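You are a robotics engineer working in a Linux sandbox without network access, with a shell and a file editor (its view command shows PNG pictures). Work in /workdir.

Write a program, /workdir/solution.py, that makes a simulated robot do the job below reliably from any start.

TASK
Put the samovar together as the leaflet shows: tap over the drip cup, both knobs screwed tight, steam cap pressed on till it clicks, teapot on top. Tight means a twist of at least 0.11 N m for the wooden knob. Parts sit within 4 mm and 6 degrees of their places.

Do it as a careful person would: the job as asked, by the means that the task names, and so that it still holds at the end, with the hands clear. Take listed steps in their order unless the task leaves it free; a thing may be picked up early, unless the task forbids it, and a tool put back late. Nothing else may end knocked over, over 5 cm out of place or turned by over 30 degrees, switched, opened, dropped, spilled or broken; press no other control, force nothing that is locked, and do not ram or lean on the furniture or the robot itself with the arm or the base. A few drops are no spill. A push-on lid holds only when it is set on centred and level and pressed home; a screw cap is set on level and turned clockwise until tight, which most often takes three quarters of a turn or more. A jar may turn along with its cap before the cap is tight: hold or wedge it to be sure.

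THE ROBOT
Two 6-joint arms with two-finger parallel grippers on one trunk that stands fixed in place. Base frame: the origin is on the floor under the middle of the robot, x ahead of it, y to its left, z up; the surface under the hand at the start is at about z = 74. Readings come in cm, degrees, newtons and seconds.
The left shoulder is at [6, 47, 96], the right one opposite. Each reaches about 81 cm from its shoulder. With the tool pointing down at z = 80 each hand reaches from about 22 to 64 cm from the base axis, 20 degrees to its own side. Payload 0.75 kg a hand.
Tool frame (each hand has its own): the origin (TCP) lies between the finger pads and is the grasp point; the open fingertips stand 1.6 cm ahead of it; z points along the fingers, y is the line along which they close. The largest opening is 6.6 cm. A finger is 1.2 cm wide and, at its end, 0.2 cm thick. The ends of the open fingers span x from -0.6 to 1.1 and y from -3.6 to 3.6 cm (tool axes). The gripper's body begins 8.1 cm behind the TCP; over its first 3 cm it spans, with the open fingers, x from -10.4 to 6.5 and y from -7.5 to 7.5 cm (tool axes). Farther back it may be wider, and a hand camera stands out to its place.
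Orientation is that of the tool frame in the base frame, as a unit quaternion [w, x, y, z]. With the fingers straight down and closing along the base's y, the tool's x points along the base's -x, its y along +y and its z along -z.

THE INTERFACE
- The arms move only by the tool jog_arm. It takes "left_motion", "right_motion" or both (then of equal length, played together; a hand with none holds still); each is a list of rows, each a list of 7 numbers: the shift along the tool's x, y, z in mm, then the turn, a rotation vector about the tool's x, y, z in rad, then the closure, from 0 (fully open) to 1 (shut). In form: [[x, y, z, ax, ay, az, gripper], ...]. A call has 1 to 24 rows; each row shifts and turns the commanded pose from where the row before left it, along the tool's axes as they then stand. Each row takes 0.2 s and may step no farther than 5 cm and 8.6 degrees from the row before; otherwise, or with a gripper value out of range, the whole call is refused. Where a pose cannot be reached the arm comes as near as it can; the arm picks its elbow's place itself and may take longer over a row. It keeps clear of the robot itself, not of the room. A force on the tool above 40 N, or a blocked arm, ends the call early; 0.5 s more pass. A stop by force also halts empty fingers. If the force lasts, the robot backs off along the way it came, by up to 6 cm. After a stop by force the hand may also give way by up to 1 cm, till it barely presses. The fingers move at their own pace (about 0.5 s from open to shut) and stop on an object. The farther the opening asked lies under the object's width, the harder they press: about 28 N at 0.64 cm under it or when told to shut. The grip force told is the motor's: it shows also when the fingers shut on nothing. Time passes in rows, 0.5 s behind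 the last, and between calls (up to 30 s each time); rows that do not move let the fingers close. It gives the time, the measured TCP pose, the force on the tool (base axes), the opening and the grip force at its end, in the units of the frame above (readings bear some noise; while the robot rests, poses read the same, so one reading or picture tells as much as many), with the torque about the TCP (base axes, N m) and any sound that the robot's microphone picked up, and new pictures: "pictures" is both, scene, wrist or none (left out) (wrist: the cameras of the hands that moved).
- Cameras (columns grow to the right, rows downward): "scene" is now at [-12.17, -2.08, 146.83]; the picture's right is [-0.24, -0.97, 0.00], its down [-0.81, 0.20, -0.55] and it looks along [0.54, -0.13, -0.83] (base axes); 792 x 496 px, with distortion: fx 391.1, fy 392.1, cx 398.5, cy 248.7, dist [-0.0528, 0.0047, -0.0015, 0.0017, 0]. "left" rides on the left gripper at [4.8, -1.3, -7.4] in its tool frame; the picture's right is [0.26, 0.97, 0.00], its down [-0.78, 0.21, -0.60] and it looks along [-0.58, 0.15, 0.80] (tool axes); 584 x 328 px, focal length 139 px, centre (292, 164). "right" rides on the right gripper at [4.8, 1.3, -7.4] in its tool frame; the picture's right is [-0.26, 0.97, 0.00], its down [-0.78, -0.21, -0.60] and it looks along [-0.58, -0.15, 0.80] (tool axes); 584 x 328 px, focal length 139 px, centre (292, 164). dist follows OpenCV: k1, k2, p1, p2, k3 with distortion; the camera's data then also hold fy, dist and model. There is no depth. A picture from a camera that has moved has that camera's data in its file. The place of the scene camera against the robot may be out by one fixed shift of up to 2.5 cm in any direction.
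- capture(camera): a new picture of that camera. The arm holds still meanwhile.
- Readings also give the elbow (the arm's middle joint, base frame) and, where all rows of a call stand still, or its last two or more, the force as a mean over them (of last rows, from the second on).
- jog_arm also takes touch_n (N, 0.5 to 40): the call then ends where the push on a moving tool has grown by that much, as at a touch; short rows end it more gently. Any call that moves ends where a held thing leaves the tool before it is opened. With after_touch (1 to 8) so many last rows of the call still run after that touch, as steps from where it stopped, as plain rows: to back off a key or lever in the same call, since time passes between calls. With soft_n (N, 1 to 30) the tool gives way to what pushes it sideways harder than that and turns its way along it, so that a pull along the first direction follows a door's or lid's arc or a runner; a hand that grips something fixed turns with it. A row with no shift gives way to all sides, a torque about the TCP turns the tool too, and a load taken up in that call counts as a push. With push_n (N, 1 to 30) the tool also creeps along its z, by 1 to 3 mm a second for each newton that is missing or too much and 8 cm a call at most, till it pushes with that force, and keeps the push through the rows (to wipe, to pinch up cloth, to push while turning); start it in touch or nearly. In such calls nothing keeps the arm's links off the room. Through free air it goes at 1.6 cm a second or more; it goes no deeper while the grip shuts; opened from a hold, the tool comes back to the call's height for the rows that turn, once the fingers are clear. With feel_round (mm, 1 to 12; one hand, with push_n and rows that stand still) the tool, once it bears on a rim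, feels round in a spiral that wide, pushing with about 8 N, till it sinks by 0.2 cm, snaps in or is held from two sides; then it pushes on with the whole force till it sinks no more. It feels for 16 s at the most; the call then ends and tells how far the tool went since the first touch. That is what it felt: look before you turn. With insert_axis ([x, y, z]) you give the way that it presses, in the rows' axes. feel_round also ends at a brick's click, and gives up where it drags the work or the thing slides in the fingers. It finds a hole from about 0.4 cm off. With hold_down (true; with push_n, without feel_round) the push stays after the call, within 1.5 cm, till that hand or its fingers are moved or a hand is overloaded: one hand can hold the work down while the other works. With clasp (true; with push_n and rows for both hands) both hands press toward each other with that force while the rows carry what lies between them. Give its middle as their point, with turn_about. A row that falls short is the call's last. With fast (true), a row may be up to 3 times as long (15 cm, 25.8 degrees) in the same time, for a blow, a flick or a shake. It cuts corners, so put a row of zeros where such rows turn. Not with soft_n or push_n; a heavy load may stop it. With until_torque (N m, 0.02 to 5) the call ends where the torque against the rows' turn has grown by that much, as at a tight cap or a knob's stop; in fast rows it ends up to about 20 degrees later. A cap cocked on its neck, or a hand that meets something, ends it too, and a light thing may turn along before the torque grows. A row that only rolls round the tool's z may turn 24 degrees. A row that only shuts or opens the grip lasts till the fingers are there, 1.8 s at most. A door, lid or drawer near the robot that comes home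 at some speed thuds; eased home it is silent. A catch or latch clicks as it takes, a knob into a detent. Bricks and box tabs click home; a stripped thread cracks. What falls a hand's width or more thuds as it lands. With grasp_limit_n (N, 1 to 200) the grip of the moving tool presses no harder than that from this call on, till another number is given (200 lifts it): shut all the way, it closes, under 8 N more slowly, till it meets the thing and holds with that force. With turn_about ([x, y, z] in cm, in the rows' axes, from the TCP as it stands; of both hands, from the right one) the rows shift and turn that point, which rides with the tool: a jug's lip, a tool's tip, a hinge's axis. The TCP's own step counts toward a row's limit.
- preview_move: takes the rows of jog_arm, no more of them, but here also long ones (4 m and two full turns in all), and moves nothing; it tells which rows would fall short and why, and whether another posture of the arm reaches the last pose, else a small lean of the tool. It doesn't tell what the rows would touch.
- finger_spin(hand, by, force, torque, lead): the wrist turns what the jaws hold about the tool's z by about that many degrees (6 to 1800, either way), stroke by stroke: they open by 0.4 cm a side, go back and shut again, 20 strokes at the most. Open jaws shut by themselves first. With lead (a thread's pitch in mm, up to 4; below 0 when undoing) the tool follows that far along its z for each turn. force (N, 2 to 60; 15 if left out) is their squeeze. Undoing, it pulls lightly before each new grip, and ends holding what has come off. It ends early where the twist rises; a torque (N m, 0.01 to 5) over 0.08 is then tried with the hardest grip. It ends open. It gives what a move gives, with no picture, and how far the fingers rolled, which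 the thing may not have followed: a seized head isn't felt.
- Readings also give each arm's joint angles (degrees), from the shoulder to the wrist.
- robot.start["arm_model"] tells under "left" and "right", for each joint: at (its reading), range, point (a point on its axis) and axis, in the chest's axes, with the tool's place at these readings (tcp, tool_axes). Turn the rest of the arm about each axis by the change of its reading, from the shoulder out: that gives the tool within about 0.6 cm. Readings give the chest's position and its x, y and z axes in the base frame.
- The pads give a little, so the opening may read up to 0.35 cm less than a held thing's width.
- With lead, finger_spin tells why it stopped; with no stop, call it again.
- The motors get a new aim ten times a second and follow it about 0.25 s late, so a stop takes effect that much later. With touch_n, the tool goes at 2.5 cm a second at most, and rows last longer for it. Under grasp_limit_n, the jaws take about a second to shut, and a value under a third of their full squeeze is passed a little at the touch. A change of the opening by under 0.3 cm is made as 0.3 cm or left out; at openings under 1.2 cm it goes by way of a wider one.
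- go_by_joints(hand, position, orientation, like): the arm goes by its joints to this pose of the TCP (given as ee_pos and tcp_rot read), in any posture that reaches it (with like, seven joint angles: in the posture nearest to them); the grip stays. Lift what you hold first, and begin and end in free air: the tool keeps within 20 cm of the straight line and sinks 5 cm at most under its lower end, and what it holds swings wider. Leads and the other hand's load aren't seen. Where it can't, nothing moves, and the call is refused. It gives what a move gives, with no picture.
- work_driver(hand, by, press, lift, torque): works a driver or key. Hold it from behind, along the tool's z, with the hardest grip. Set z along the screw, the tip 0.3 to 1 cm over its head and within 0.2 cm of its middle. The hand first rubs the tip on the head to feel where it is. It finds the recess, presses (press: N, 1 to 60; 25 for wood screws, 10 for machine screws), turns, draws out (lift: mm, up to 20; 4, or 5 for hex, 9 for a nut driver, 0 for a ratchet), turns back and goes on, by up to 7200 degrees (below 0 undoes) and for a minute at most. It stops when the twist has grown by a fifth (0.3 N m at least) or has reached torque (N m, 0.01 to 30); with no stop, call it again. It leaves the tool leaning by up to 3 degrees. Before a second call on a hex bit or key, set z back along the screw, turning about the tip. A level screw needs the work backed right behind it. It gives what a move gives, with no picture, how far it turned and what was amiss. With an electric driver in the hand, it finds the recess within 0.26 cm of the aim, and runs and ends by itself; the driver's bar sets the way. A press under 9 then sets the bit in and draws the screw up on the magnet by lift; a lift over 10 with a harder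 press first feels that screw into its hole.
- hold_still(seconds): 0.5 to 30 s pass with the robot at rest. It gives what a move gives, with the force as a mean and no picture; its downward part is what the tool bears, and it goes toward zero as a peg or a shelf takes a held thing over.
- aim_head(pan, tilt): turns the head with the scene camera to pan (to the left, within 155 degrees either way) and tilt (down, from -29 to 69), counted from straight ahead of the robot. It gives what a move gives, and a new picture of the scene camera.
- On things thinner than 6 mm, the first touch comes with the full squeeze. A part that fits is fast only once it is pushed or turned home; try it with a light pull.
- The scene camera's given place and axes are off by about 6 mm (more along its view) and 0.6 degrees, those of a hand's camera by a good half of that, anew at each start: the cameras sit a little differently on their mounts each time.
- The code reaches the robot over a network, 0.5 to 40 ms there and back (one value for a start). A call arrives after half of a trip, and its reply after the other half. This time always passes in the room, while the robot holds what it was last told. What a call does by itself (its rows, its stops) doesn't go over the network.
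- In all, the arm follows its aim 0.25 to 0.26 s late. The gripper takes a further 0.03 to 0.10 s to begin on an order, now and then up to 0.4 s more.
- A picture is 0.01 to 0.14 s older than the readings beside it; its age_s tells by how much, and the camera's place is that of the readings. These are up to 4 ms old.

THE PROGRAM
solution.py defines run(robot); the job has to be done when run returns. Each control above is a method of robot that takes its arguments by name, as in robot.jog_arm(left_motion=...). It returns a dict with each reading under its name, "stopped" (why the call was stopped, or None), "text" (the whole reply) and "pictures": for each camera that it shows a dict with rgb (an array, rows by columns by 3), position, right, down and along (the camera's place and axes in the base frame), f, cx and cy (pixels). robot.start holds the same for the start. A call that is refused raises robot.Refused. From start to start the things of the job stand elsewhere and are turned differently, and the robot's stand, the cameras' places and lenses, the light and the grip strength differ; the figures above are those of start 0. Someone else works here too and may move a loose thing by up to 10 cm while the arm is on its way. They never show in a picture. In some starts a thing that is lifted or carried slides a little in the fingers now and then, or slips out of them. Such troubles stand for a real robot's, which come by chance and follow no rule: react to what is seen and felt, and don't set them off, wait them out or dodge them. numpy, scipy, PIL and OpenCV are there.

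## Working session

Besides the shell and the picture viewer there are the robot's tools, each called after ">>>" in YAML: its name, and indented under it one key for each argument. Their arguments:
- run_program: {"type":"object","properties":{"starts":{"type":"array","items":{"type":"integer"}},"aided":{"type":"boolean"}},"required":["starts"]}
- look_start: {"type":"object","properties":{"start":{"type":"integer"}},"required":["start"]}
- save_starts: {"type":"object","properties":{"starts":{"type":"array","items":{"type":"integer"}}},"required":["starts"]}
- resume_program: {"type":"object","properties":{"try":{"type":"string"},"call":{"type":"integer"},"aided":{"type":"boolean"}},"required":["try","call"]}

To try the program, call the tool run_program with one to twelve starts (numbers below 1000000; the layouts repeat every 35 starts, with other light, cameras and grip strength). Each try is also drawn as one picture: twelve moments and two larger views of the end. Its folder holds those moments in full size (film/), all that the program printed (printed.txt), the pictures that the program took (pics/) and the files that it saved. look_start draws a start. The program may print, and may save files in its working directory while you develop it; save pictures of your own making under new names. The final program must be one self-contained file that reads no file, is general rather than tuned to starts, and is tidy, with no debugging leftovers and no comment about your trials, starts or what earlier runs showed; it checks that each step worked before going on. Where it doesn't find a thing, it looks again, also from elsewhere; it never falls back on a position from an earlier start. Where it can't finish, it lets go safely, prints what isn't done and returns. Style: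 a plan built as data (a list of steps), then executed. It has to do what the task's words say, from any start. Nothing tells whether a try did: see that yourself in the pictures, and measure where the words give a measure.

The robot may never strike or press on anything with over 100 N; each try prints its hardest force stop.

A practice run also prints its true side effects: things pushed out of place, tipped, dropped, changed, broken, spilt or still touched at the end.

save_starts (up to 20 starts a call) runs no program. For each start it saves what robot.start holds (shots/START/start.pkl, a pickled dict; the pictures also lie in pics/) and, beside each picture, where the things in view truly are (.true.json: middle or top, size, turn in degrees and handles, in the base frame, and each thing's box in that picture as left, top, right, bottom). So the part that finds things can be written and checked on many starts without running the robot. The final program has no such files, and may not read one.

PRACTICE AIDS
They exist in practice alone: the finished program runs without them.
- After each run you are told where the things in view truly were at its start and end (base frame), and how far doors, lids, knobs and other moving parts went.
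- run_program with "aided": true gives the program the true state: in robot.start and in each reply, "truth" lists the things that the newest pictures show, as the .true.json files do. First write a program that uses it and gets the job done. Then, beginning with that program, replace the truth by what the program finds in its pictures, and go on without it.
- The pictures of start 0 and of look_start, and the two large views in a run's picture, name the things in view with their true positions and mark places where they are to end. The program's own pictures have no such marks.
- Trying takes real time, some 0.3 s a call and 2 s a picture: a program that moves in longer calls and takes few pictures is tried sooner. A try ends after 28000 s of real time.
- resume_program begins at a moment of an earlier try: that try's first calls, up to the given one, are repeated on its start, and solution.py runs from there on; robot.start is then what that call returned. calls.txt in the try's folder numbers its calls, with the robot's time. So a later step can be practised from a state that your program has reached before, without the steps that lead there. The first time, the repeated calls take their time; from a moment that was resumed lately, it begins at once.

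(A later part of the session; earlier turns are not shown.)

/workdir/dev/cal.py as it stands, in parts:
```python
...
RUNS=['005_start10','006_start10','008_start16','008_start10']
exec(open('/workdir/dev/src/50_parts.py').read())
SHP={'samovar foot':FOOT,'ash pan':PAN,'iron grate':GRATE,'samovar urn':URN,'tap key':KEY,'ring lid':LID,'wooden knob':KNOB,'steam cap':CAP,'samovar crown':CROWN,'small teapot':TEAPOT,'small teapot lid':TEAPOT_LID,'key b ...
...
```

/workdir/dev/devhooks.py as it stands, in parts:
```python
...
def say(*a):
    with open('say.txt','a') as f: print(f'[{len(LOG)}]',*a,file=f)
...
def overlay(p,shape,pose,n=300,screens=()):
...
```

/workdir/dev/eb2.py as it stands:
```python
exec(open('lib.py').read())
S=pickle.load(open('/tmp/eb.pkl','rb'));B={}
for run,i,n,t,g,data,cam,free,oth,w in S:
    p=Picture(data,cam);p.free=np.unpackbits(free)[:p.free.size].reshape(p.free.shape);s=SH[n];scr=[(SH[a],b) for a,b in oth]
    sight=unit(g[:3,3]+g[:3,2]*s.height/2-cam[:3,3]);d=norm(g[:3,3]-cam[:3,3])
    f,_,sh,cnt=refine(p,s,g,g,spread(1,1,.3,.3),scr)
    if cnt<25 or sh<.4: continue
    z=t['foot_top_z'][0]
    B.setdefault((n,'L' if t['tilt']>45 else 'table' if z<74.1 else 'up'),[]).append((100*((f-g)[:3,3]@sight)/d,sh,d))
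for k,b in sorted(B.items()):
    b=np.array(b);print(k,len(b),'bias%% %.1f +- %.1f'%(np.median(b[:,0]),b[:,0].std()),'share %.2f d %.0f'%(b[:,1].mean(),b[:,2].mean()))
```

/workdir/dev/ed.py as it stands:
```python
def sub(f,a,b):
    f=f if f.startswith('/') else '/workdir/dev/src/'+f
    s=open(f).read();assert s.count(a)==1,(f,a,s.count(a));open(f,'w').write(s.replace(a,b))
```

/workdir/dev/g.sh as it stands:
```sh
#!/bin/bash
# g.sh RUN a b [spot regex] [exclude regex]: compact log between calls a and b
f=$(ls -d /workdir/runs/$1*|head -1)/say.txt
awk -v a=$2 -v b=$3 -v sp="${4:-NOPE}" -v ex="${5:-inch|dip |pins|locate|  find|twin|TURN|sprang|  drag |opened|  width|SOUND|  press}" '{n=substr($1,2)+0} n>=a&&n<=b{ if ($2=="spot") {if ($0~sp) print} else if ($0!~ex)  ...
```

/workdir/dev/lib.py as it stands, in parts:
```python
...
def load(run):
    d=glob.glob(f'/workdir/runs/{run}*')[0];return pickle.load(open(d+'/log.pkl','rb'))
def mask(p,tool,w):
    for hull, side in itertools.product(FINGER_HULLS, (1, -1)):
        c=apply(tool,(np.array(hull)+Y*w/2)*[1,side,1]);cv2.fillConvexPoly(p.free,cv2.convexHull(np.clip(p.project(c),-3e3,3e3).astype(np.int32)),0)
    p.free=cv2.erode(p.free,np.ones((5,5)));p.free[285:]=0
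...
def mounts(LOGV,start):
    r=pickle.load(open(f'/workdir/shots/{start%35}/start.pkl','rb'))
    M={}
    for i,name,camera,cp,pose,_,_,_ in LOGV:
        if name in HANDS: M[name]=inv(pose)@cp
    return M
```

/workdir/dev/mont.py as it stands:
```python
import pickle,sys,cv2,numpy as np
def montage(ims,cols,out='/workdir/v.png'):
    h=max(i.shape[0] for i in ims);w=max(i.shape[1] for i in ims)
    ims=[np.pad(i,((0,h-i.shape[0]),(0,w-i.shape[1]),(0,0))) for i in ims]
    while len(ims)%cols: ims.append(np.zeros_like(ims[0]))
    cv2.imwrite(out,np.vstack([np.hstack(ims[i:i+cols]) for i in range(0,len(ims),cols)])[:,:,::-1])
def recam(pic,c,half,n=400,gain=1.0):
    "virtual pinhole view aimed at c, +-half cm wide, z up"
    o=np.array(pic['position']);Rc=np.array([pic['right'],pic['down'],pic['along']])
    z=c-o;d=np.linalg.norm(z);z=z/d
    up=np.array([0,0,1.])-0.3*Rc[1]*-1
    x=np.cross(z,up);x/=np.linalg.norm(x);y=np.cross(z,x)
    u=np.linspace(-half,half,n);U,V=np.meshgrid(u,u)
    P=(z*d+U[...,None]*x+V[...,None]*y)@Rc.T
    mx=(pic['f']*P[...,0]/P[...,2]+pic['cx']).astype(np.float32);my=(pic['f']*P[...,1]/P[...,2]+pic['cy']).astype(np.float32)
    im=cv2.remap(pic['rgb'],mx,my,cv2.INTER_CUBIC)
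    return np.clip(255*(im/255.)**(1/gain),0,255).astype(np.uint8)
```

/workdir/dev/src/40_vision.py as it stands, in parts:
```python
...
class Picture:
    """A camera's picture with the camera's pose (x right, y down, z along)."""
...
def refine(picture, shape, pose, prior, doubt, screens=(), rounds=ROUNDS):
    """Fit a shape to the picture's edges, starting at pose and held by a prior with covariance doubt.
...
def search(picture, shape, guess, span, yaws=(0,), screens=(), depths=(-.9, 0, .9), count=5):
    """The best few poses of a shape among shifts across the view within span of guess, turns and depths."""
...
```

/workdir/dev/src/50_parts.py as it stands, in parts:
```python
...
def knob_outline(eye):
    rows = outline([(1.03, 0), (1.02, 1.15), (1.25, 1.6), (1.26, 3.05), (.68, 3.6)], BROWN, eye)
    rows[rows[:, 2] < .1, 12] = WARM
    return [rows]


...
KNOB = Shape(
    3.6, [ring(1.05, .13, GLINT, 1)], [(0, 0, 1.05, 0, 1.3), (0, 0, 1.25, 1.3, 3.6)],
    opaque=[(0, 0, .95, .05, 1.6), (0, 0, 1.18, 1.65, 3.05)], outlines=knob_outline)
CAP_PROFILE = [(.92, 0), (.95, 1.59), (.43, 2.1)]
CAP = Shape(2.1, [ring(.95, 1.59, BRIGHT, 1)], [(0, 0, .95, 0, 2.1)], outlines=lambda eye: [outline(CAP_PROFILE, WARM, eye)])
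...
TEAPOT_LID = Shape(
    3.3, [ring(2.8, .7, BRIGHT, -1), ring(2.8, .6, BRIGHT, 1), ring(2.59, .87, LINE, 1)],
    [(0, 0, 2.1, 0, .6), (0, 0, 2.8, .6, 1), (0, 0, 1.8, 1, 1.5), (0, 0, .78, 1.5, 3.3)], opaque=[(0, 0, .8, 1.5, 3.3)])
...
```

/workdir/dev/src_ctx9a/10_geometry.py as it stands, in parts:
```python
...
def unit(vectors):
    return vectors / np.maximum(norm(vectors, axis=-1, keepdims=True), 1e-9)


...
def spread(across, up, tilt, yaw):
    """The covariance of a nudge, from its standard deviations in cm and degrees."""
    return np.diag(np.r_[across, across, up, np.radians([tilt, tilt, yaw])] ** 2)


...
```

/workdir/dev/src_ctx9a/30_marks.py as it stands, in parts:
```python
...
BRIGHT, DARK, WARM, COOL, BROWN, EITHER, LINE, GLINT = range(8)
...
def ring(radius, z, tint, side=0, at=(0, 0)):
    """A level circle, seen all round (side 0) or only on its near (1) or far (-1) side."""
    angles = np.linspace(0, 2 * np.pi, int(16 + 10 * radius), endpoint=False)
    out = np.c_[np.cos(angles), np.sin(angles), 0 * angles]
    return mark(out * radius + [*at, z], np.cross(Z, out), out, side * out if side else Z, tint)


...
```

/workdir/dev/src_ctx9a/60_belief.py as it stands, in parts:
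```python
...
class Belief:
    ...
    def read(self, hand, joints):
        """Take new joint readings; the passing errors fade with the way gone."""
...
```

```bash
cd /workdir/dev; python3 - <<'E'
from ed import sub
sub('50_parts.py',"[(1.03, 0), (1.02, 1.15), (1.25, 1.6), (1.26, 3.05), (.68, 3.6)]","[(1., 0), (1., 1.15), (1.22, 1.6), (1.23, 3.02), (.66, 3.55)]")
sub('50_parts.py',"ring(1.05, .13, GLINT, 1)","ring(1.01, .13, GLINT, 1)")
sub('50_parts.py',"CAP_PROFILE = [(.92, 0), (.95, 1.59), (.43, 2.1)]","CAP_PROFILE = [(.89, 0), (.92, 1.59), (.43, 2.1)]")
E
python3 eb2.py; n=$(grep -m1 "LEG first knob.*True" ../runs/031_start150/say.txt | sed 's/\[\([0-9]*\)\].*/\1/'); ./g.sh 031_start150 $n $((n+190)) "spot (first)" "inch|dip |pins|twin|  drag |SOUND|  press|yaw doubt|locate|find|misfit" | head -60
```

```text
('knob', 'L') 24 bias% 2.3 +- 1.3 share 0.73 d 16
('knob', 'table') 15 bias% 0.8 +- 0.9 share 0.73 d 18
('knob', 'up') 259 bias% 1.0 +- 1.4 share 0.66 d 16
('steam cap', 'table') 30 bias% -0.4 +- 1.8 share 0.83 d 18
('steam cap', 'up') 18 bias% 1.5 +- 3.5 share 0.52 d 14
('tap key', 'table') 17 bias% -0.9 +- 2.7 share 0.59 d 18
('tap key', 'up') 26 bias% -0.8 +- 1.9 share 0.49 d 20
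('teapot lid', 'table') 8 bias% -1.5 +- 1.0 share 0.75 d 20
[381] placed ring lid [-0.08 -0.04 -0.06 0.46 -0.09 -0.14] T c [36.9, 1.2, 93.5] tilt 0 yaw -97.0 be [0.39 0.26 -0.1]
[381] STEP first knob t 629.4
[381] LEG first knob right cost 0.5 True [46. -47. 74.] -> [37. -5. 93.] yaw -96 lean 0 tilt 0
[386] spot first knob ok d17 sh0.46 n61/61 sur0.0 [0.02 0.01 -0.01] [0. -0. 0.] tf [-0.64 -0.48 0.02] yaw -176 tilt 0
[388] spot first knob BAD d14 sh0.42 n62/62 sur0.2 [0.04 -0.04 -0.02] [0. -0.1 0.] tf [-0.66 -0.43 0.03] yaw -176 tilt 0
[388] spot first knob BAD d14 sh0.51 n62/62 sur1.2 [0.1 -0.12 -0.18] [-0.1 -0.2 -0.1] tf [-0.73 -0.35 0.19] yaw -176 tilt 0
[388] spot first knob ok d14 sh0.49 n62/62 sur0.6 [-0. -0.01 -0.13] [-0.1 -0.1 0.] tf [-0.7 -0.38 0.13] yaw -48 tilt 0
[388] TROUBLE the first knob has moved
[389] STEP first knob t 644.8
[389] LEG first knob right cost 0.5 True [46. -47. 74.] -> [37. -5. 93.] yaw -171 lean 0 tilt 0
[392] spot first knob ok d17 sh0.59 n60/60 sur0.7 [0.03 -0.02 -0.14] [-0.1 0.1 0.] tf [-0.72 -0.38 0.15] yaw -48 tilt 0
[394] spot first knob ok d14 sh0.62 n64/63 sur1.3 [-0.03 -0.1 -0.18] [0. 0.1 -0.] tf [-0.7 -0.29 0.19] yaw -48 tilt 0
[397] pick first knob right miss [-0.09 0.03 0.02 0. 0.01 0.01] [-0.78 29.25 108.94 -1. 43.81 73.11] T c [45.1, -47.7, 75.8] tilt 0 yaw -48.0 be [0.76 0.35 -0.02]
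[399] width 2.33
[402] spot first knob ok d11 sh0.61 n36/37 sur0.3 [0.02 -0.08 -0.05] [-0.7 -0.6 -0.] tf [-0.76 -0.29 0.13] yaw -48 tilt 1
[402] in hand [-0.03 -0.01 -0. 0.15 -0.38 -0.31] T c [44.9, -47.7, 78.6] tilt 1 yaw -48.0 be [0.76 0.3 -0.1]
[406] spot first knob BAD d12 sh0.41 n37/36 sur1.3 [-0.01 -0.02 -0.24] [0.5 0.2 0.] tf [-0.41 -0.23 0.15] yaw -49 tilt 1
[406] spot first knob BAD d12 sh0.43 n36/36 sur0.2 [-0.01 -0.01 -0.28] [0.1 0.1 0.] tf [-0.41 -0.24 0.19] yaw -49 tilt 1
[406] UNSEEN in hand first knob
[408] spot first knob BAD d12 sh0.38 n34/36 sur0.8 [0.03 -0.02 -0.14] [1.1 0.5 0.] tf [-0.4 -0.24 0.1] yaw -48 tilt 1
[408] spot first knob BAD d12 sh0.37 n36/36 sur0.2 [-0.01 0.03 -0.31] [0.2 0.1 0.] tf [-0.36 -0.3 0.27] yaw -48 tilt 1
[408] UNSEEN in hand first knob
[421] settled [-0.69 -0.37 0.64 0.33 0.15 0.] T c [35.5, -5.4, 95.7] tilt 0 yaw 140.0 be [0.41 0.21 0.1]
[425] poke [-0.55 -0.24] [-0.62 -0.3 0.35 0.25 0.27 0.1] T c [35.6, -5.3, 95.4] tilt 0 yaw 140.0 be [0.38 0.18 0.11]
[427] hooked? -0.012559630521890588 0.8326855297343769 T c [36.9, 1.2, 93.5] tilt 0 yaw -97.0 be [0.37 0.15 -0.03]
[430] spot first knob BAD d12 sh0.40 n36/38 sur0.9 [-0.01 -0.01 -0.11] [1.3 0.5 0.] tf [-0.42 -0.28 0.14] yaw -49 tilt 0
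[430] spot first knob BAD d12 sh0.41 n37/38 sur0.1 [-0.01 0.02 -0.22] [0.3 0.4 -0.] tf [-0.42 -0.32 0.25] yaw -49 tilt 0
[430] UNSEEN in hand first knob
[432] settled [0.02 -0.02 0.68 0.37 -0.22 -0.19] T c [36.2, -5.1, 95.9] tilt 0 yaw 140.0 be [0.42 0.26 -0.04]
[437] poke [0. 0.] [0.02 0.02 0.26 0.02 0.12 -0.11] T c [36.2, -4.9, 95.2] tilt 0 yaw 139.0 be [0.41 0.09 0.23]
[437] sunk -0.04
[439] hooked? 1.1717525876632509 1.1373502165945268 T c [37.0, 1.2, 94.2] tilt 5 yaw -98.0 be [0.27 0.14 -0.73]
[442] TURN 231 0.02 0.000 [-1.0, -1.9, -1.3] [-0.26 0.16 4.06]
[444] sprang [0.1 -0.09 0.]
[448] TURN 571 0.01 0.000 [-0.3, -0.1, 0.4] [-0.24 0.22 4.2]
[450] sprang [0.03 -0.02 -0.]
[454] TURN 911 0.02 -0.003 [-0.3, 0.2, -0.4] [-0.17 0.32 4.24]
[456] sprang [0.34 -0.24 -0.01]
[461] TURN 1251 0.03 0.000 [0.5, 1.3, 0.2] [-0.41 0.51 4.24]
[463] sprang [0.02 -0.03 -0.]
[467] TURN 1591 -0.01 -0.007 [0.1, 0.4, 0.1] [-0.24 0.51 4.49]
[469] sprang [0.12 -0.1 0.02]
[473] TURN 1931 0.0 -0.008 [-1.3, -2.4, -0.2] [-0.11 0.47 4.29]
[475] sprang [0.12 -0.07 0.02]
[479] TURN 1950 0.0 -0.013 [-3.0, -3.5, 0.0] [0.04 0.43 4.32]
[487] STOPPED jog_arm stopped in row 1 (right hand): the held thing left the tool; the commanded pose is now the measured one
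[487] TROUBLE the right arm was stopped: stopped in row 1 (right hand): the held thing left the tool; the commanded pose is now the measured one
[489] STEP first knob t 783.4
[493] spot first knob BAD d17 sh0.16 n51/53 sur0.2 [0.02 -0.03 -0.02] [0. 0.1 0.1] tf [-1.54 0.4 0.14] yaw 73 tilt 0
[493] spot first knob ok d18 sh0.79 n40/53 sur2.2 [-1.26 0.61 -0.65] [-1. 0.2 -0.] tf [-0.26 -0.24 0.77] yaw 73 tilt 0
[495] spot first knob ok d14 sh0.71 n40/40 sur0.5 [-0.09 0.11 0.11] [3. 2.8 0.6] tf [-0.23 -0.29 0.57] yaw 73 tilt 0
[498] pick first knob right miss [0.05 -0.07 0. 0. -0. -0.] [55.07 35.73 57.3 0.1 89.45 -61.09] T c [35.1, -4.4, 94.7] tilt 0 yaw -23.0 be [0.26 0.23 -0.59]
[500] width 2.37
[533] TURN 192 0.11 0.050 [-2.4, -4.9, 5.8] [-1.23 0.65 2.66]
[535] sprang [-0.05 -0.03 0.02]
[540] TURN 201 0.09 0.057 [-3.6, -3.2, -0.2] [-1.5 0.91 2.72]
[541] TURN 204 0.09 0.050 [-3.5, -1.6, 0.3] [-1.54 0.96 2.72]
[542] TURN 207 0.15 0.080 [-5.2, -3.5, -0.9] [-1.58 0.96 2.76]
[543] TURN 210 0.13 0.093 [-4.2, -4.8, 0.8] [-1.68 1. 2.84]
[544] TURN 213 0.16 0.117 [-4.3, -3.6, -0.1] [-1.75 1.09 2.85]
```

```bash
cd /workdir/dev; cat > tz.py <<'E'
import glob,re,sys
for d in sorted(glob.glob('/workdir/runs/'+sys.argv[1]+'*')):
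    try: T=open(d+'/say.txt').read().split('\n')
    except: continue
    cur=[]
    for l in T+['LEG']:
        m=re.search(r'TURN (\d+) .*\[([^]]*)\]$',l)
        if m: cur.append((int(m[1]),[float(x) for x in m[2].split()]))
        elif cur and ('LEG' in l or 'opened' in l or 'TROUBLE' in l):
            big=[c for c,p in zip(cur,[(-99,0)]+cur) if c[0]-p[0]>100]
            print(d[-3:],cur[-1][0],' '.join(f'{c[1][2]:.1f}' for c in big+cur[-1:]),'xy',cur[0][1][:2],cur[-1][1][:2]);cur=[]
E
python3 tz.py 031; python3 tz.py 027
```

```text
142 2172 3.8 3.9 3.8 3.7 3.7 3.6 3.5 3.5 xy [0.0, 0.13] [-0.11, 0.26]
142 2172 3.5 3.2 3.2 3.1 3.4 3.3 3.0 3.0 xy [0.19, -0.0] [0.19, 0.14]
149 2178 3.9 3.9 3.9 4.0 4.0 3.8 3.6 3.7 xy [-0.09, 0.13] [-0.38, 0.43]
149 2175 3.7 3.7 3.5 3.6 3.6 3.5 3.3 3.3 3.2 xy [-0.02, 0.06] [0.12, 0.17]
150 1950 4.1 4.2 4.2 4.2 4.5 4.3 4.3 xy [-0.26, 0.16] [0.04, 0.43]
150 234 2.7 2.9 xy [-1.23, 0.65] [-1.41, 0.95]
151 2169 3.7 3.7 3.7 3.6 3.5 3.2 3.2 3.2 xy [-0.14, 0.1] [-0.3, 0.16]
151 2172 3.7 3.5 3.5 3.5 3.5 3.4 3.4 3.4 3.3 xy [0.17, -0.15] [0.11, -0.03]
153 2172 3.7 3.9 3.9 3.8 3.5 3.6 3.4 3.4 xy [-0.24, 0.1] [-0.39, 0.31]
153 2166 3.8 3.8 3.9 3.9 4.0 3.8 3.8 3.5 3.5 xy [-0.1, 0.08] [-0.06, 0.12]
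156 2160 3.6 3.7 3.7 3.9 3.7 3.7 3.5 3.4 3.4 xy [0.08, 0.03] [0.28, 0.12]
156 2172 3.5 3.5 3.4 3.5 3.5 3.4 3.4 3.3 3.1 xy [0.01, -0.15] [-0.15, -0.14]
101 2166 4.1 4.1 4.1 4.1 4.1 3.9 3.8 3.8 xy [0.11, -0.16] [0.01, -0.1]
101 2184 3.9 3.9 3.9 4.0 3.9 3.9 3.8 3.7 3.6 xy [-0.18, -0.26] [-0.55, -0.28]
102 1950 3.7 3.8 4.0 4.3 4.2 3.8 3.9 3.9 xy [0.36, -0.11] [0.91, 0.05]
104 2166 3.9 3.8 3.8 3.6 3.6 3.2 3.3 3.3 xy [-0.23, -0.01] [-0.12, 0.08]
104 2166 3.5 3.5 3.4 3.3 3.3 3.3 3.1 3.1 3.1 xy [0.04, 0.09] [0.32, 0.26]
109 2178 3.8 3.8 3.7 3.4 3.6 3.4 3.3 3.2 xy [-0.03, -0.14] [-0.28, -0.25]
109 2178 3.6 3.6 3.6 3.6 3.5 3.4 3.4 3.3 xy [0.03, -0.0] [0.21, 0.05]
110 2169 3.8 3.9 3.9 4.0 3.6 3.6 3.5 3.5 xy [-0.28, 0.08] [-0.08, 0.24]
110 2187 3.7 3.6 3.5 3.5 3.5 3.5 3.4 3.3 xy [0.19, -0.18] [0.34, 0.05]
113 2172 3.7 3.7 3.6 3.6 3.6 3.6 3.5 3.4 xy [0.22, -0.02] [0.21, 0.01]
113 2181 3.7 3.8 3.7 3.8 3.8 3.7 3.5 3.5 xy [0.12, -0.2] [-0.08, -0.35]
117 2169 3.8 3.9 3.6 3.7 3.5 3.6 3.4 3.4 xy [-0.06, 0.0] [-0.5, 0.2]
117 2169 3.6 3.7 3.5 3.5 3.4 3.3 3.1 2.9 2.9 xy [0.07, 0.11] [0.16, 0.15]
```

```bash
cd /workdir/dev; for s in 142 149; do echo == $s; n=$(grep -m1 "STEP steam cap" ../runs/031_start$s/say.txt | sed 's/\[\([0-9]*\)\].*/\1/'); W=140 ./g.sh 031_start$s $n $((n+125)) "spot (steam)" "inch|dip |pins|twin|  drag |SOUND|  press|yaw doubt|locate|find|misfit|pick|width|STEP|opened|  down" | head -34; done
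```

```text
== 142
[627] dragged [-0.1 -0.01 -0.03 0.01 0. 0.48] T c [37.6, 0.4, 93.5] tilt 0 yaw -86.0 be [0.29 0.02 -0.06]
[627] LEG steam cap right cost 1.9 True [24. -14. 74.] -> [32. -0. 93.] yaw -100 lean 0 tilt 0
[635] spot steam cap ok d15 sh0.82 n50/50 sur0.2 [-0.04 0.01 -0.01] [-0.1 0.1 0.] tf [-0.16 0.1 -0.01] yaw 35 tilt 0
[637] spot steam cap ok d12 sh0.82 n50/50 sur0.2 [-0.02 0.03 -0.02] [0. 0.1 -0.] tf [-0.18 0.08 0.] yaw 35 tilt 0
[644] spot steam cap ok d10 sh0.85 n22/22 sur0.2 [-0.02 0.03 -0.03] [1. 0.3 -0.] tf [-0.19 0.11 0.07] yaw 36 tilt 0
[644] in hand [0.02 0.02 0.07 -0.55 0.59 0.07] T c [24.2, -13.5, 78.2] tilt 0 yaw 36.0 be [0.19 -0.11 -0.06]
[649] spot steam cap ok d10 sh0.55 n21/22 sur0.2 [0.04 0.02 0.04] [0.4 -0.8 -0.] tf [-0.33 0.1 0.02] yaw 36 tilt 0
[651] spot steam cap ok d10 sh0.45 n20/22 sur0.0 [0. 0.01 0.02] [0.1 -0.1 -0.] tf [-0.19 0.1 0.07] yaw 36 tilt 1
[653] settled [0.05 0.07 1.4 0.53 -0.33 -0.23] T c [31.9, 0.0, 95.2] tilt 1 yaw -65.0 be [0.19 -0.1 0.03]
[660] poke [0. 0.] [-0.03 -0.03 0.18 -0.7 0.41 -0.22] T c [31.8, 0.0, 94.0] tilt 1 yaw -65.0 be [0.2 -0.19 0.]
[660] sunk 0.67
[678] TROUBLE the steam cap does not click
[684] spot steam cap ok d10 sh0.88 n18/20 sur3.9 [0.07 -0.22 0.29] [1.2 0.1 -0.] tf [-0.16 0.24 0.29] yaw 53 tilt 1
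[686] spot steam cap ok d10 sh0.87 n18/18 sur0.5 [-0.02 -0. 0.08] [0.8 0. -0.] tf [-0.12 0.17 0.28] yaw 54 tilt 0
[687] settled [0.25 0.23 0.5 0.32 -0.49 0.14] T c [43.6, -22.0, 75.9] tilt 0 yaw 42.0 be [0.24 -0.21 -0.35]
[696] spot steam cap ok d14 sh0.70 n50/50 sur0.1 [-0.04 0. -0.07] [-0.1 0. -0.] tf [-0.22 0.16 0.02] yaw 53 tilt 0
[696] placed steam cap [0.05 0.2 -0.01 -0.01 -0. 0.14] T c [43.4, -22.1, 75.0] tilt 0 yaw 41.0 be [0.23 -0.14 0.04]
[696] LEG steam cap right cost 1.8 True [44. -22. 74.] -> [32. -0. 93.] yaw -85 lean 0 tilt 0
[699] spot steam cap ok d15 sh0.67 n50/50 sur0.2 [-0.04 -0.04 -0.05] [-0.1 0.1 -0.] tf [-0.17 0.21 0.01] yaw 53 tilt 0
[701] spot steam cap ok d13 sh0.71 n50/50 sur0.3 [-0.04 -0.03 -0.08] [-0.1 0. 0.] tf [-0.16 0.22 0.04] yaw 53 tilt 0
[708] spot steam cap ok d10 sh0.75 n20/20 sur0.0 [0. -0.02 -0.02] [0.1 -0.4 -0.] tf [-0.19 0.21 0.05] yaw 53 tilt 0
[708] in hand [0.07 0.01 -0.11 -0.5 0.34 0.27] T c [43.3, -22.1, 77.9] tilt 0 yaw 41.0 be [0.21 -0.22 -0.05]
[714] spot steam cap ok d10 sh0.64 n20/20 sur0.1 [-0.01 -0.01 -0.05] [0. -0.6 -0.] tf [-0.2 0.18 0.03] yaw 52 tilt 0
[716] spot steam cap BAD d10 sh0.43 n20/20 sur0.1 [0.02 0.02 0.01] [0.3 -0.2 -0.] tf [-0.21 0.07 0.07] yaw 52 tilt 0
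[716] spot steam cap BAD d10 sh0.43 n20/20 sur0.0 [0.07 0.02 0.09] [0.2 -0.4 -0.] tf [-0.22 0.1 -0.04] yaw 52 tilt 0
[716] spot steam cap ok d10 sh0.61 n37/37 sur0.1 [0.02 0.04 0.01] [0.4 -0.3 0.] tf [-0.17 0.09 0.05] yaw 52 tilt 0
[718] settled [0.02 0.07 1.52 0.93 -0.56 0.07] T c [31.8, 0.0, 95.4] tilt 1 yaw -33.0 be [0.23 -0.13 -0.04]
[725] poke [0. 0.] [-0. -0.01 0.12 -0.48 0.06 0.1] T c [31.8, 0.0, 94.0] tilt 1 yaw -33.0 be [0.21 -0.21 -0.05]
[725] sunk 0.73
[743] TROUBLE the steam cap does not click
[749] spot steam cap ok d10 sh0.88 n18/20 sur1.9 [0.01 -0.16 0.2] [1.1 0. -0.] tf [-0.1 0.26 0.23] yaw 47 tilt 1
[751] spot steam cap ok d10 sh0.87 n18/18 sur0.2 [0. 0.01 0.06] [0.7 0. -0.] tf [-0.08 0.25 0.3] yaw 46 tilt 1
[752] settled [0.08 0.07 0.31 0.38 -0.23 0.18] T c [43.5, -22.2, 75.7] tilt 1 yaw 35.0 be [0.17 -0.16 -0.34]
== 149
[732] dragged [-0.1 0.05 -0.03 0.42 -0.12 0.14] T c [36.7, 1.8, 93.5] tilt 0 yaw -95.0 be [0.44 -0.08 -0.06]
[732] LEG steam cap right cost 1.9 True [48. -20. 74.] -> [31. 2. 93.] yaw 145 lean 0 tilt 10
[738] spot steam cap ok d16 sh0.80 n49/50 sur0.2 [0.05 -0.02 -0.] [-0. 0.1 -0.] tf [-0.22 0.19 -0.04] yaw 27 tilt 0
[740] spot steam cap ok d12 sh0.77 n49/49 sur0.1 [0.02 0. 0.04] [-0. -0. -0.] tf [-0.2 0.17 -0.08] yaw 27 tilt 0
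[747] spot steam cap ok d10 sh0.80 n20/19 sur0.1 [0.02 0.02 -0.06] [-0.3 -0. -0.] tf [-0.15 0.16 0.09] yaw 26 tilt 0
[747] in hand [0.12 -0.01 0.13 0.34 0.1 -0.12] T c [47.7, -20.4, 78.2] tilt 0 yaw -138.0 be [0.15 -0.15 -0.06]
[753] spot steam cap ok d10 sh0.59 n20/20 sur0.3 [0.05 0.01 0.1] [0.4 -0.9 -0.] tf [-0.45 0.08 -0.03] yaw 27 tilt 1
[755] spot steam cap ok d10 sh0.56 n20/20 sur0.1 [0.02 -0.02 0.01] [-0.1 -0.5 -0.] tf [-0.39 0.17 -0.04] yaw 27 tilt 0
[758] settled [0.04 0.06 1.43 0.58 -0.29 -0.24] T c [31.0, 2.4, 95.2] tilt 0 yaw 171.0 be [0.36 -0.16 0.05]
[763] poke [0. 0.] [-0.04 -0.07 0.18 -0.69 0.29 -0.25] T c [30.9, 2.3, 94.0] tilt 1 yaw 171.0 be [0.38 -0.18 0.01]
[763] sunk 0.67
[781] TROUBLE the steam cap does not click
[789] spot steam cap ok d10 sh0.90 n17/18 sur3.7 [0.11 -0.03 0.4] [0.9 1.5 0.] tf [-0.21 0.14 0.15] yaw 39 tilt 3
[791] spot steam cap ok d10 sh0.91 n17/18 sur1.2 [-0.05 0.02 0.21] [0.6 0.7 -0.] tf [-0.14 0.2 0.08] yaw 39 tilt 2
[792] settled [0.27 0.13 0.39 0.53 -0.86 -0.06] T c [37.2, -22.8, 75.6] tilt 1 yaw -41.0 be [0.21 -0.13 -0.16]
[799] spot steam cap ok d14 sh0.77 n49/49 sur0.2 [-0.14 0.05 0.04] [-0. -0. 0.] tf [-0.13 0.17 -0.09] yaw 39 tilt 0
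[799] placed steam cap [-0.1 -0.02 0. -0.01 -0.01 -0.09] T c [36.9, -22.9, 75.0] tilt 0 yaw -41.0 be [0.14 -0.18 0.05]
[799] LEG steam cap right cost 1.9 True [37. -23. 74.] -> [31. 2. 93.] yaw 115 lean 0 tilt 10
[802] spot steam cap ok d16 sh0.77 n49/49 sur0.0 [0. -0. 0.02] [0. -0.1 0.] tf [-0.14 0.18 -0.07] yaw 39 tilt 0
[804] spot steam cap ok d13 sh0.74 n49/49 sur0.1 [-0. -0.02 0.04] [0. -0.1 0.] tf [-0.13 0.21 -0.09] yaw 39 tilt 0
[812] spot steam cap ok d10 sh0.81 n21/21 sur0.1 [-0. 0.01 0.04] [0.2 -0.4 -0.] tf [-0.14 0.14 -0.04] yaw 39 tilt 1
[812] in hand [-0.07 0.01 -0.08 -0.21 -0.37 0.4] T c [36.7, -23.2, 77.8] tilt 1 yaw -41.0 be [0.15 -0.15 0.02]
[817] spot steam cap ok d10 sh0.48 n20/21 sur0.2 [0.03 0.03 0.1] [0.5 -0.4 -0.] tf [-0.35 0.08 -0.08] yaw 39 tilt 1
[819] spot steam cap ok d10 sh0.56 n20/19 sur0.1 [0.02 -0.01 0.02] [-0.2 -0.5 0.] tf [-0.41 0.08 -0.07] yaw 39 tilt 0
[822] settled [0.07 -0.01 1.49 0.6 -0.47 0.02] T c [31.0, 2.2, 95.3] tilt 1 yaw 154.0 be [0.36 -0.08 0.02]
[827] poke [0. 0.] [0.12 0.03 0.7 0.04 -0.27 0.03] T c [31.1, 2.2, 94.5] tilt 1 yaw 154.0 be [0.31 -0.04 0.02]
[827] sunk 0.15
[834] settled [0. 0. 1.32 0.58 -0.18 0.] T c [30.9, 2.2, 95.1] tilt 1 yaw 154.0 be [0.39 -0.07 0.05]
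[840] poke [0. 0.] [0.06 0.04 0.21 -0.34 0.2 -0.01] T c [31.0, 2.2, 94.0] tilt 1 yaw 154.0 be [0.35 -0.03 0.04]
[840] sunk 0.64
```

```bash
cd /workdir/dev; cat > pr.py <<'E'
import glob,re,sys
for d in sorted(glob.glob('/workdir/runs/027*')+glob.glob('/workdir/runs/03[1-9]*')):
    try: T=open(d+'/say.txt').read().split('\n')
    except: continue
    cur=[];leg=None
    for l in T+['LEG']:
        m=re.search(r'LEG steam cap (\S+).*tilt (\S+)',l)
        if m: leg=m[1][0]+m[2]
        m=re.search(r'  press (\S+) (\S+)',l)
        if m: cur.append((float(m[1]),float(m[2])))
        elif cur and 'SOUND' not in l:
            if len(sys.argv)<2 or d.split('/')[-1].startswith(sys.argv[1]): print(d[-3:],leg,'FAIL' if 'TROUBLE' in l else 'ok',' '.join(f'{f:.0f}' for f,z in cur),'| dz %.2f'%(cur[0][1]-cur[-1][1]))
            cur=[]
E
python3 pr.py
```

```text
101 l1 FAIL 16 17 18 18 19 21 23 23 26 26 27 28 | dz 0.20
101 l1 FAIL 9 12 14 16 18 19 20 21 22 23 24 25 26 27 28 | dz 0.05
101 l1 FAIL 2 4 5 6 8 9 10 13 15 15 17 17 18 19 19 20 21 | dz 0.84
104 l30 ok -0 1 3 4 6 7 10 10 | dz 0.34
109 l10 ok 3 5 8 8 11 12 14 14 15 17 18 19 19 20 | dz 0.51
110 l10 FAIL 9 10 10 8 8 11 12 13 14 16 17 18 19 19 21 22 23 | dz 0.82
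110 l10 ok 2 8 8 8 10 10 11 12 | dz 0.38
113 l1 FAIL 12 11 10 12 14 15 16 17 17 18 19 19 20 22 22 23 24 | dz 0.84
113 l0 FAIL 13 13 15 16 16 18 18 19 20 21 21 22 22 23 24 25 26 | dz 0.43
113 l0 FAIL 4 6 8 9 9 10 10 13 13 14 15 16 17 18 18 19 20 | dz 0.73
113 l0 FAIL 4 6 7 9 10 11 13 13 13 13 13 15 16 16 18 19 19 | dz 0.68
113 l0 FAIL 4 7 9 10 11 12 14 15 15 14 15 16 16 18 19 20 20 | dz 0.65
113 l0 FAIL 7 9 11 12 13 13 13 14 15 15 17 18 18 19 19 21 21 | dz 0.78
117 l0 ok 0 2 4 6 7 9 11 14 15 16 | dz 0.18
142 r0 FAIL 3 5 7 9 10 12 13 14 14 15 16 18 21 20 22 21 27 | dz 0.60
142 r0 FAIL 3 3 7 7 9 12 14 16 15 15 16 17 18 19 20 22 23 | dz 0.42
142 r0 FAIL 1 3 4 6 9 11 11 12 14 14 15 15 16 17 19 20 22 | dz 0.84
149 r10 FAIL 0 7 4 5 8 12 10 11 12 11 12 14 16 17 18 19 21 | dz 0.64
149 r10 FAIL 3 5 5 11 10 11 12 12 12 14 16 16 18 19 20 21 24 | dz 0.43
149 r10 FAIL -0 1 5 6 10 13 11 12 13 12 13 16 17 17 20 20 22 | dz 0.63
149 r10 ok 1 3 4 7 8 11 11 12 12 | dz 0.44
151 l30 ok 3 4 7 7 10 12 13 14 15 15 15 | dz 0.39
153 r40 ok 4 6 7 8 10 12 13 14 14 14 16 17 | dz 0.20
156 r48 ok 2 4 5 7 9 11 11 12 14 15 15 16 17 18 | dz 0.17
```

```bash
cd /workdir/dev; for s in 153 156; do echo == $s; n=$(grep -m1 "TROUBLE the ash pan sticks" ../runs/031_start$s/say.txt | sed 's/\[\([0-9]*\)\].*/\1/'); W=150 ./g.sh 031_start$s $((n-24)) $((n+3)) "spot (ash|foot)" "inch|pins|twin|  drag |SOUND|  press|yaw doubt|locate|find|misfit|pick|width|STEP|opened|  down" | head -22; python3 - <<E
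exec(open('lib.py').read())
L,V=load('031_start$s');n=$n
for i in range(n-10,n+1):
    r=L[i-1][2];h='left' if r['left_width']<6.5 and r['left_grasp_force']>1 else 'right';print(r[h+'_ee_pos'],r[h+'_contact_force'],end='; ')
print()
E
done; cat src/55_hand.py | head -20
```

```text
== 153
[147] settled [0.13 0.13 4.55 0.62 -0.34 -0.05] T c [40.1, 3.0, 81.6] tilt 1 yaw 107.0 be [-0.34 -0.26 0.14]
[148] dip 0.2 0.06 F -0.11
[149] dip 0.4 0.22 F -0.1
[150] dip 0.6 0.55 F -0.23
[151] dip 0.8 0.52 F 0.23
[152] dip 1.0 1.03 F -0.46
[153] dip 1.2 1.03 F 0.3
[154] dip 1.4 1.02 F 0.17
[155] dip 1.6 1.36 F -0.17
[155] poke [0. 0.] [0.07 -0.1 3.2 -0.26 0.03 -0.03] T c [40.0, 2.7, 80.3] tilt 1 yaw 107.0 be [-0.31 -0.19 0.08]
[155] sunk 0.80
[165] TROUBLE the ash pan sticks
[39.92, 3.15, 81.69] [-1.0, -1.0, 0.2]; [40.02, 3.38, 81.25] [2.1, 1.3, 0.3]; [40.06, 3.41, 80.91] [1.5, 0.9, 0.0]; [40.02, 3.35, 80.48] [-0.9, 0.9, 0.8]; [40.03, 3.37, 80.38] [-1.3, -2.1, 2.7]; [40.02, 3.36, 80.34] [-2.5, -3.5, 5.2]; [40.02, 3.36, 80.33] [-2.7, -3.7, 4.9]; [40.03, 3.36, 80.31] [-4.0, -4.4, 5.4]; [40.03, 3.36, 80.3] [-3.4, -3.8, 5.9]; [40.03, 3.36, 80.3] [-3.0, -4.8, 4.7]; [40.03, 3.36, 80.29] [-3.3, -4.5, 5.0]; 
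== 156
[161] spot foot ok d17 sh0.59 n170/171 sur1.3 [0.04 0.01 -0.01] [0.2 -0.7 0.1] tf [-0.15 -0.02 0.04] yaw 0 tilt 0
[161] spot ash pan ok d10 sh0.54 n48/47 sur0.1 [-0. 0.01 -0.] [0.2 -0.3 -0.] tf [-0.1 0.04 -0.13] yaw 57 tilt 1
[166] settled [0.06 0.2 4.66 0.29 0.14 0.06] T c [36.9, 3.9, 81.7] tilt 1 yaw -178.0 be [0.1 -0.02 0.13]
[167] dip 0.2 0.04 F -0.22
[168] dip 0.4 0.04 F 0.53
[169] dip 0.6 0.50 F -0.22
[170] dip 0.8 0.58 F -0.41
[171] dip 1.0 0.60 F 0.34
[172] dip 1.2 0.98 F 0.08
[173] dip 1.4 1.10 F -0.07
[174] dip 1.6 1.22 F -0.05
[174] poke [0. 0.] [-0.09 -0.01 3.44 -0.55 0.71 0.04] T c [36.7, 3.7, 80.5] tilt 2 yaw -178.0 be [0.15 -0.03 0.11]
[174] sunk 0.56
[184] TROUBLE the ash pan sticks
[36.76, 3.78, 81.95] [-2.8, -2.7, -0.1]; [37.0, 3.85, 81.61] [4.1, 6.4, -1.8]; [36.81, 3.82, 81.19] [-0.8, 0.2, -0.7]; [36.95, 3.87, 80.83] [-1.6, -1.7, 0.1]; [37.0, 3.95, 80.59] [0.7, 1.1, 1.0]; [37.0, 3.95, 80.59] [-0.1, 0.9, 0.7]; [37.0, 3.95, 80.59] [0.3, 1.5, -0.3]; [37.0, 3.95, 80.59] [0.9, 1.1, 0.0]; [37.0, 3.95, 80.59] [0.3, 1.5, 1.2]; [37.0, 3.95, 80.59] [0.4, 0.6, 0.2]; [37.0, 3.95, 80.59] [1.0, 1.2, 0.4]; 
# ---------------------------------------------------------------- the hand
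# A finger's y is counted from its pad.

TABLE, WIDEST = 74., 6.6
PAD = np.array([.15, 0, .8])
FINGER_SECTIONS = [(1.45, -.35, .7, .3), (1., -.5, .8, .5), (.4, -.75, .95, .75), (-.4, -1, 1.15, 1.1),
                   (-1.5, -1.4, 1.4, 1.5), (-2.9, -1.9, 1.7, 2), (-4.7, -2.6, 2.7, 2.6), (-6.8, -2.6, 2.6, 2.6)]
FINGER_HULLS = [[(x, y, z) for z, xs, ys in part for x in xs for y in ys] for part in (
    [(1.65, (-.35, .7), (0, .3)), (-3.6, (-2.2, 1.85), (.4, 2.2))],
    [(-3.6, (-2.2, 1.85), (.4, 2.2)), (-4.6, (-2.7, 2.8), (.5, 2.7)), (-7, (-2.8, 2.6), (.5, 2.7))])]


def finger_shape(hand):
    """The edges that the open fingers show to their hand's camera."""
    edges = []
    for side in (1, -1):
        lines = [((-.42, .07, 1.3), (-2.64, .67, -5), (-1, -1, 0)), ((.71, .43, 1.45), (1.25, 1.33, -.9), (1, 1, .5))]
        if side == (1 if hand == 'left' else -1):
            lines.append(((.4, -.02, 1.58), (-.25, .03, 1.68), (0, -1, 1)))
        for start, end, outward in np.array(lines):
```

```bash
cd /workdir/dev; ./g.sh 031_start154 100 136 "spot" "inch|dip |pins|twin|  drag |SOUND|  press|yaw doubt|find|misfit|width|STEP|opened|  down|settled" | grep -v "d[4-9][0-9] sh" | cut -c1-135 | tail -32; ./g.sh 031_start154 137 400 "spot teapot lid" "inch|dip |pins|twin|  drag |SOUND|  press|yaw doubt|find|misfit|width|STEP|opened|  down|settled|locate" | cut -c1-135 | head -12
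```

```text
[104] spot urn BAD d38 sh0.32 n25/26 sur0.6 [-0.01 0.08 0.08] [0.1 0.1 0.7] tf [-0.17 -0.93 -0.06] yaw 3 tilt 0
[104] spot second knob ok d15 sh0.66 n73/73 sur3.2 [-0.25 0.51 -0.15] [-0.1 0. -0.3] tf [1.24 -1.38 0.16] yaw -46 tilt 92
[104] spot tap key ok d27 sh0.58 n60/59 sur0.4 [0.11 -0.02 -0.05] [0.2 -0.1 -0.1] tf [0.05 -0.55 -0.04] yaw 179 tilt 0
[104] spot steam cap ok d22 sh0.83 n59/59 sur0.5 [-0.07 0.04 -0.06] [-0. 0.1 -0.] tf [-0. -0.3 0.01] yaw -91 tilt 0
[104] placed second knob [-0.51 0.57 -0.01 -0.01 0.02 -0.17] T c [26.2, 32.7, 75.2] tilt 92 yaw 77.0 be [-1.25 1.34 -0.02]
[104] LEG second knob left cost 6.9 False [25. 32. 75.] -> [41. 36. 74.] yaw 88 lean 0 tilt 55
[107] spot foot ok d31 sh0.64 n53/55 sur0.7 [0.3 0. 0.13] [0.1 -0.4 0.2] tf [-0.59 -0.63 -0.17] yaw -1 tilt 0
[107] spot second knob ok d16 sh0.67 n72/72 sur1.4 [-0.07 0.08 -0.14] [-0.1 0. -0.1] tf [1.33 -1.41 0.16] yaw -46 tilt 92
[107] spot steam cap ok d21 sh0.79 n24/24 sur0.8 [0.03 0.09 -0.07] [0. -0.2 0.] tf [-0.05 -0.36 0.02] yaw -91 tilt 0
[109] spot second knob ok d13 sh0.68 n73/73 sur0.8 [-0.01 0.02 -0.14] [-0. -0. -0.3] tf [1.3 -1.35 0.17] yaw -46 tilt 92
[109] spot steam cap ok d18 sh0.79 n42/41 sur0.3 [0.05 -0.04 0.03] [0. -0.1 0.] tf [-0.07 -0.25 -0.08] yaw -91 tilt 0
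[112] pick second knob left miss [-0.13 0.05 -0.03 0. 0.01 0.] [-14.81 30.55 124.47 -29.33 57.53 -18.05] T c [26.2, 32.7, 75.2] tilt 92
[117] spot second knob ok d11 sh0.70 n52/51 sur0.1 [-0. 0.03 -0.07] [-0. 0. -0.5] tf [1.49 -1.38 0.28] yaw -42 tilt 93
[117] spot steam cap ok d19 sh0.77 n59/59 sur0.2 [0.07 -0.05 -0.01] [-0.1 -0.1 0.] tf [-0.1 -0.23 -0.03] yaw -91 tilt 0
[117] in hand [-0.11 0.02 0.1 -0.11 0.12 0.18] T c [26.1, 32.7, 78.3] tilt 93 yaw 81.0 be [-1.53 1.39 -0.25]
[121] spot second knob ok d11 sh0.86 n36/36 sur0.2 [0.01 0.07 0.01] [-0.7 0.3 0.] tf [-0.11 -0.8 -0.08] yaw 161 tilt 0
[121] spot key block ok d26 sh0.91 n27/27 sur0.2 [-0.03 0.04 0.11] [0. 0.1 -0.] tf [0.11 -0.39 -0.11] yaw -180 tilt 0
[121] spot tap key BAD d28 sh0.43 n29/29 sur0.3 [0.16 -0. 0.02] [-0. -0.1 -0.2] tf [0.02 -0.52 -0.11] yaw 179 tilt 0
[123] spot second knob ok d11 sh0.84 n36/36 sur0.1 [0.01 0.04 -0.02] [-0.6 0. 0.] tf [-0.17 -0.75 -0.1] yaw 161 tilt 0
[123] spot key block ok d25 sh0.67 n27/27 sur0.0 [-0.01 0. 0.02] [-0. 0. 0.] tf [0.08 -0.34 -0.02] yaw -180 tilt 0
[132] spot second knob ok d13 sh0.79 n78/78 sur0.7 [-0.03 -0.02 -0.16] [-0.1 0.2 -0.] tf [-0.07 -0.8 0.16] yaw 161 tilt 0
[132] spot key block ok d27 sh0.94 n27/27 sur0.0 [-0.02 -0. 0.01] [0. -0.1 0.2] tf [0.09 -0.34 -0.02] yaw -180 tilt 0
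[132] spot tap key ok d29 sh0.47 n80/79 sur0.5 [0.03 -0.02 -0.11] [-0.1 0.2 -0.1] tf [0.15 -0.5 0.02] yaw 179 tilt 0
[132] placed second knob [0.25 -0.21 -0. -0.01 -0.01 -0.11] T c [41.0, 34.8, 75.8] tilt 0 yaw -111.0 be [0.15 0.81 -0.]
[132] LEG teapot lid left cost 5.7 False [21. -4. 74.] -> [29. 32. 74.] yaw -64 lean 0 tilt 10
[136] spot foot ok d35 sh0.69 n103/105 sur5.0 [0.18 -0.44 -0.04] [-0. 0.9 -0.3] tf [-0.46 -0.12 -0.] yaw -0 tilt 0
[136] spot teapot lid BAD d17 sh0.33 n49/47 sur1.9 [-0.36 0.07 0.12] [0. 0.1 -0.2] tf [-0.04 -0.38 -0.17] yaw 18 tilt 0
[136] spot grate ok d23 sh0.94 n26/24 sur1.1 [-0.09 -0.12 0.24] [-0.6 -0.2 0.] tf [-0.47 -0.32 -0.25] yaw 68 tilt 0
[136] spot ash pan ok d21 sh0.47 n25/23 sur0.4 [-0.07 0.09 0.02] [-0. -0. -0.] tf [-0.16 -0.47 -0.02] yaw -68 tilt 0
[136] spot teapot lid BAD d17 sh0.35 n49/47 sur0.1 [-0.26 0.17 0.04] [0. 0. -0.] tf [-0.14 -0.54 -0.09] yaw 18 tilt 0
[136] locate -1.00 0.00 None
[136] TROUBLE the teapot lid does not show where it was
[159] spot teapot lid ok d49 sh0.62 n59/59 sur0.2 [0.03 0.03 0.04] [-0.2 -0. 0.] tf [-0.3 -0.32 -0.09] yaw 18 tilt 0
[159] LEG teapot lid left cost 5.7 False [21. -4. 74.] -> [29. 32. 74.] yaw -49 lean 0 tilt 10
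[163] spot teapot lid BAD d17 sh0.32 n49/50 sur0.3 [-0.15 0.02 0.05] [-0. 0. -0.1] tf [-0.13 -0.31 -0.1] yaw 18 tilt 0
[163] spot teapot lid BAD d17 sh0.44 n50/50 sur0.0 [-0.16 0.3 -0.] [0. -0. -0.] tf [-0.11 -0.6 -0.05] yaw 18 tilt 0
[163] TROUBLE the teapot lid does not show where it was
[186] spot teapot lid ok d49 sh0.61 n59/59 sur0.1 [0.02 0.03 0.05] [-0.2 0. 0.] tf [-0.28 -0.35 -0.1] yaw 18 tilt 0
[186] LEG teapot lid left cost 5.7 False [21. -4. 74.] -> [29. 32. 74.] yaw -49 lean 0 tilt 10
[190] spot teapot lid BAD d17 sh0.40 n49/48 sur1.6 [-0.24 0.21 0.02] [0.2 0. -0.2] tf [-0.02 -0.54 -0.07] yaw 18 tilt 0
[190] spot teapot lid BAD d17 sh0.42 n48/48 sur0.0 [-0.22 0.25 0.02] [0. -0. 0.] tf [-0.04 -0.58 -0.07] yaw 18 tilt 0
[190] TROUBLE the teapot lid does not show where it was
[213] spot teapot lid ok d49 sh0.59 n59/59 sur0.1 [0.03 0.04 0.04] [-0.1 -0. 0.] tf [-0.22 -0.3 -0.09] yaw 18 tilt 0
[213] LEG teapot lid left cost 5.7 False [21. -4. 74.] -> [29. 32. 74.] yaw -49 lean 0 tilt 10
```

```bash
cd /workdir/dev; cat > t1.py <<'E'
exec(open('lib.py').read())
L,V=load('031_start154');M=mounts(V,0);ims=[]
for i in (136,163,190):
    _,name,camera,cp,pose,others,good,share=[v for v in V if v[0]==i and v[1]=='teapot lid'][0];r=L[i-1][2];p=Picture(r['pictures']['left'],cp);mask(p,cp@inv(M['left']),r['left_width'])
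    s=unit(pose[:3,3]-cp[:3,3])
    for sd in (0.01,.3,.6):
        D=spread(.4,.15,.5,.5);D[:3,:3]+=np.outer(s,s)*sd**2
        f,_,sh,n=refine(p,TEAPOT_LID,pose,pose,D);print(i,sd,sh.round(2),n,(f-pose)[:3,3])
    ims.append(overlay(p,TEAPOT_LID,f))
print([t for t in r['truth'] if t['name']=='small teapot lid'],cp[:3,3]-pose[:3,3])
montage(ims,4)
E
python3 t1.py
```

```text
136 0.01 0.34 49 [-0.01  0.01  0.02]
136 0.3 0.79 47 [ 0.05 -0.1   0.71]
136 0.6 0.81 47 [ 0.05 -0.11  0.78]
163 0.01 0.41 49 [-0.03  0.22  0.04]
163 0.3 0.78 48 [-0.03  0.03  0.73]
163 0.6 0.8 48 [-0.04  0.02  0.8 ]
190 0.01 0.42 48 [0.04 0.06 0.  ]
190 0.3 0.79 47 [ 0.02 -0.19  0.76]
190 0.6 0.81 47 [ 0.01 -0.2   0.83]
[{'name': 'small teapot lid', 'centre': [20.8, -3.9, 75.6], 'size': [5.6, 5.6, 3.3], 'yaw': 18.0, 'tilt': 0, 'foot_top_z': [74.0, 77.3]}] [-2.57 -2.17 16.91]
```

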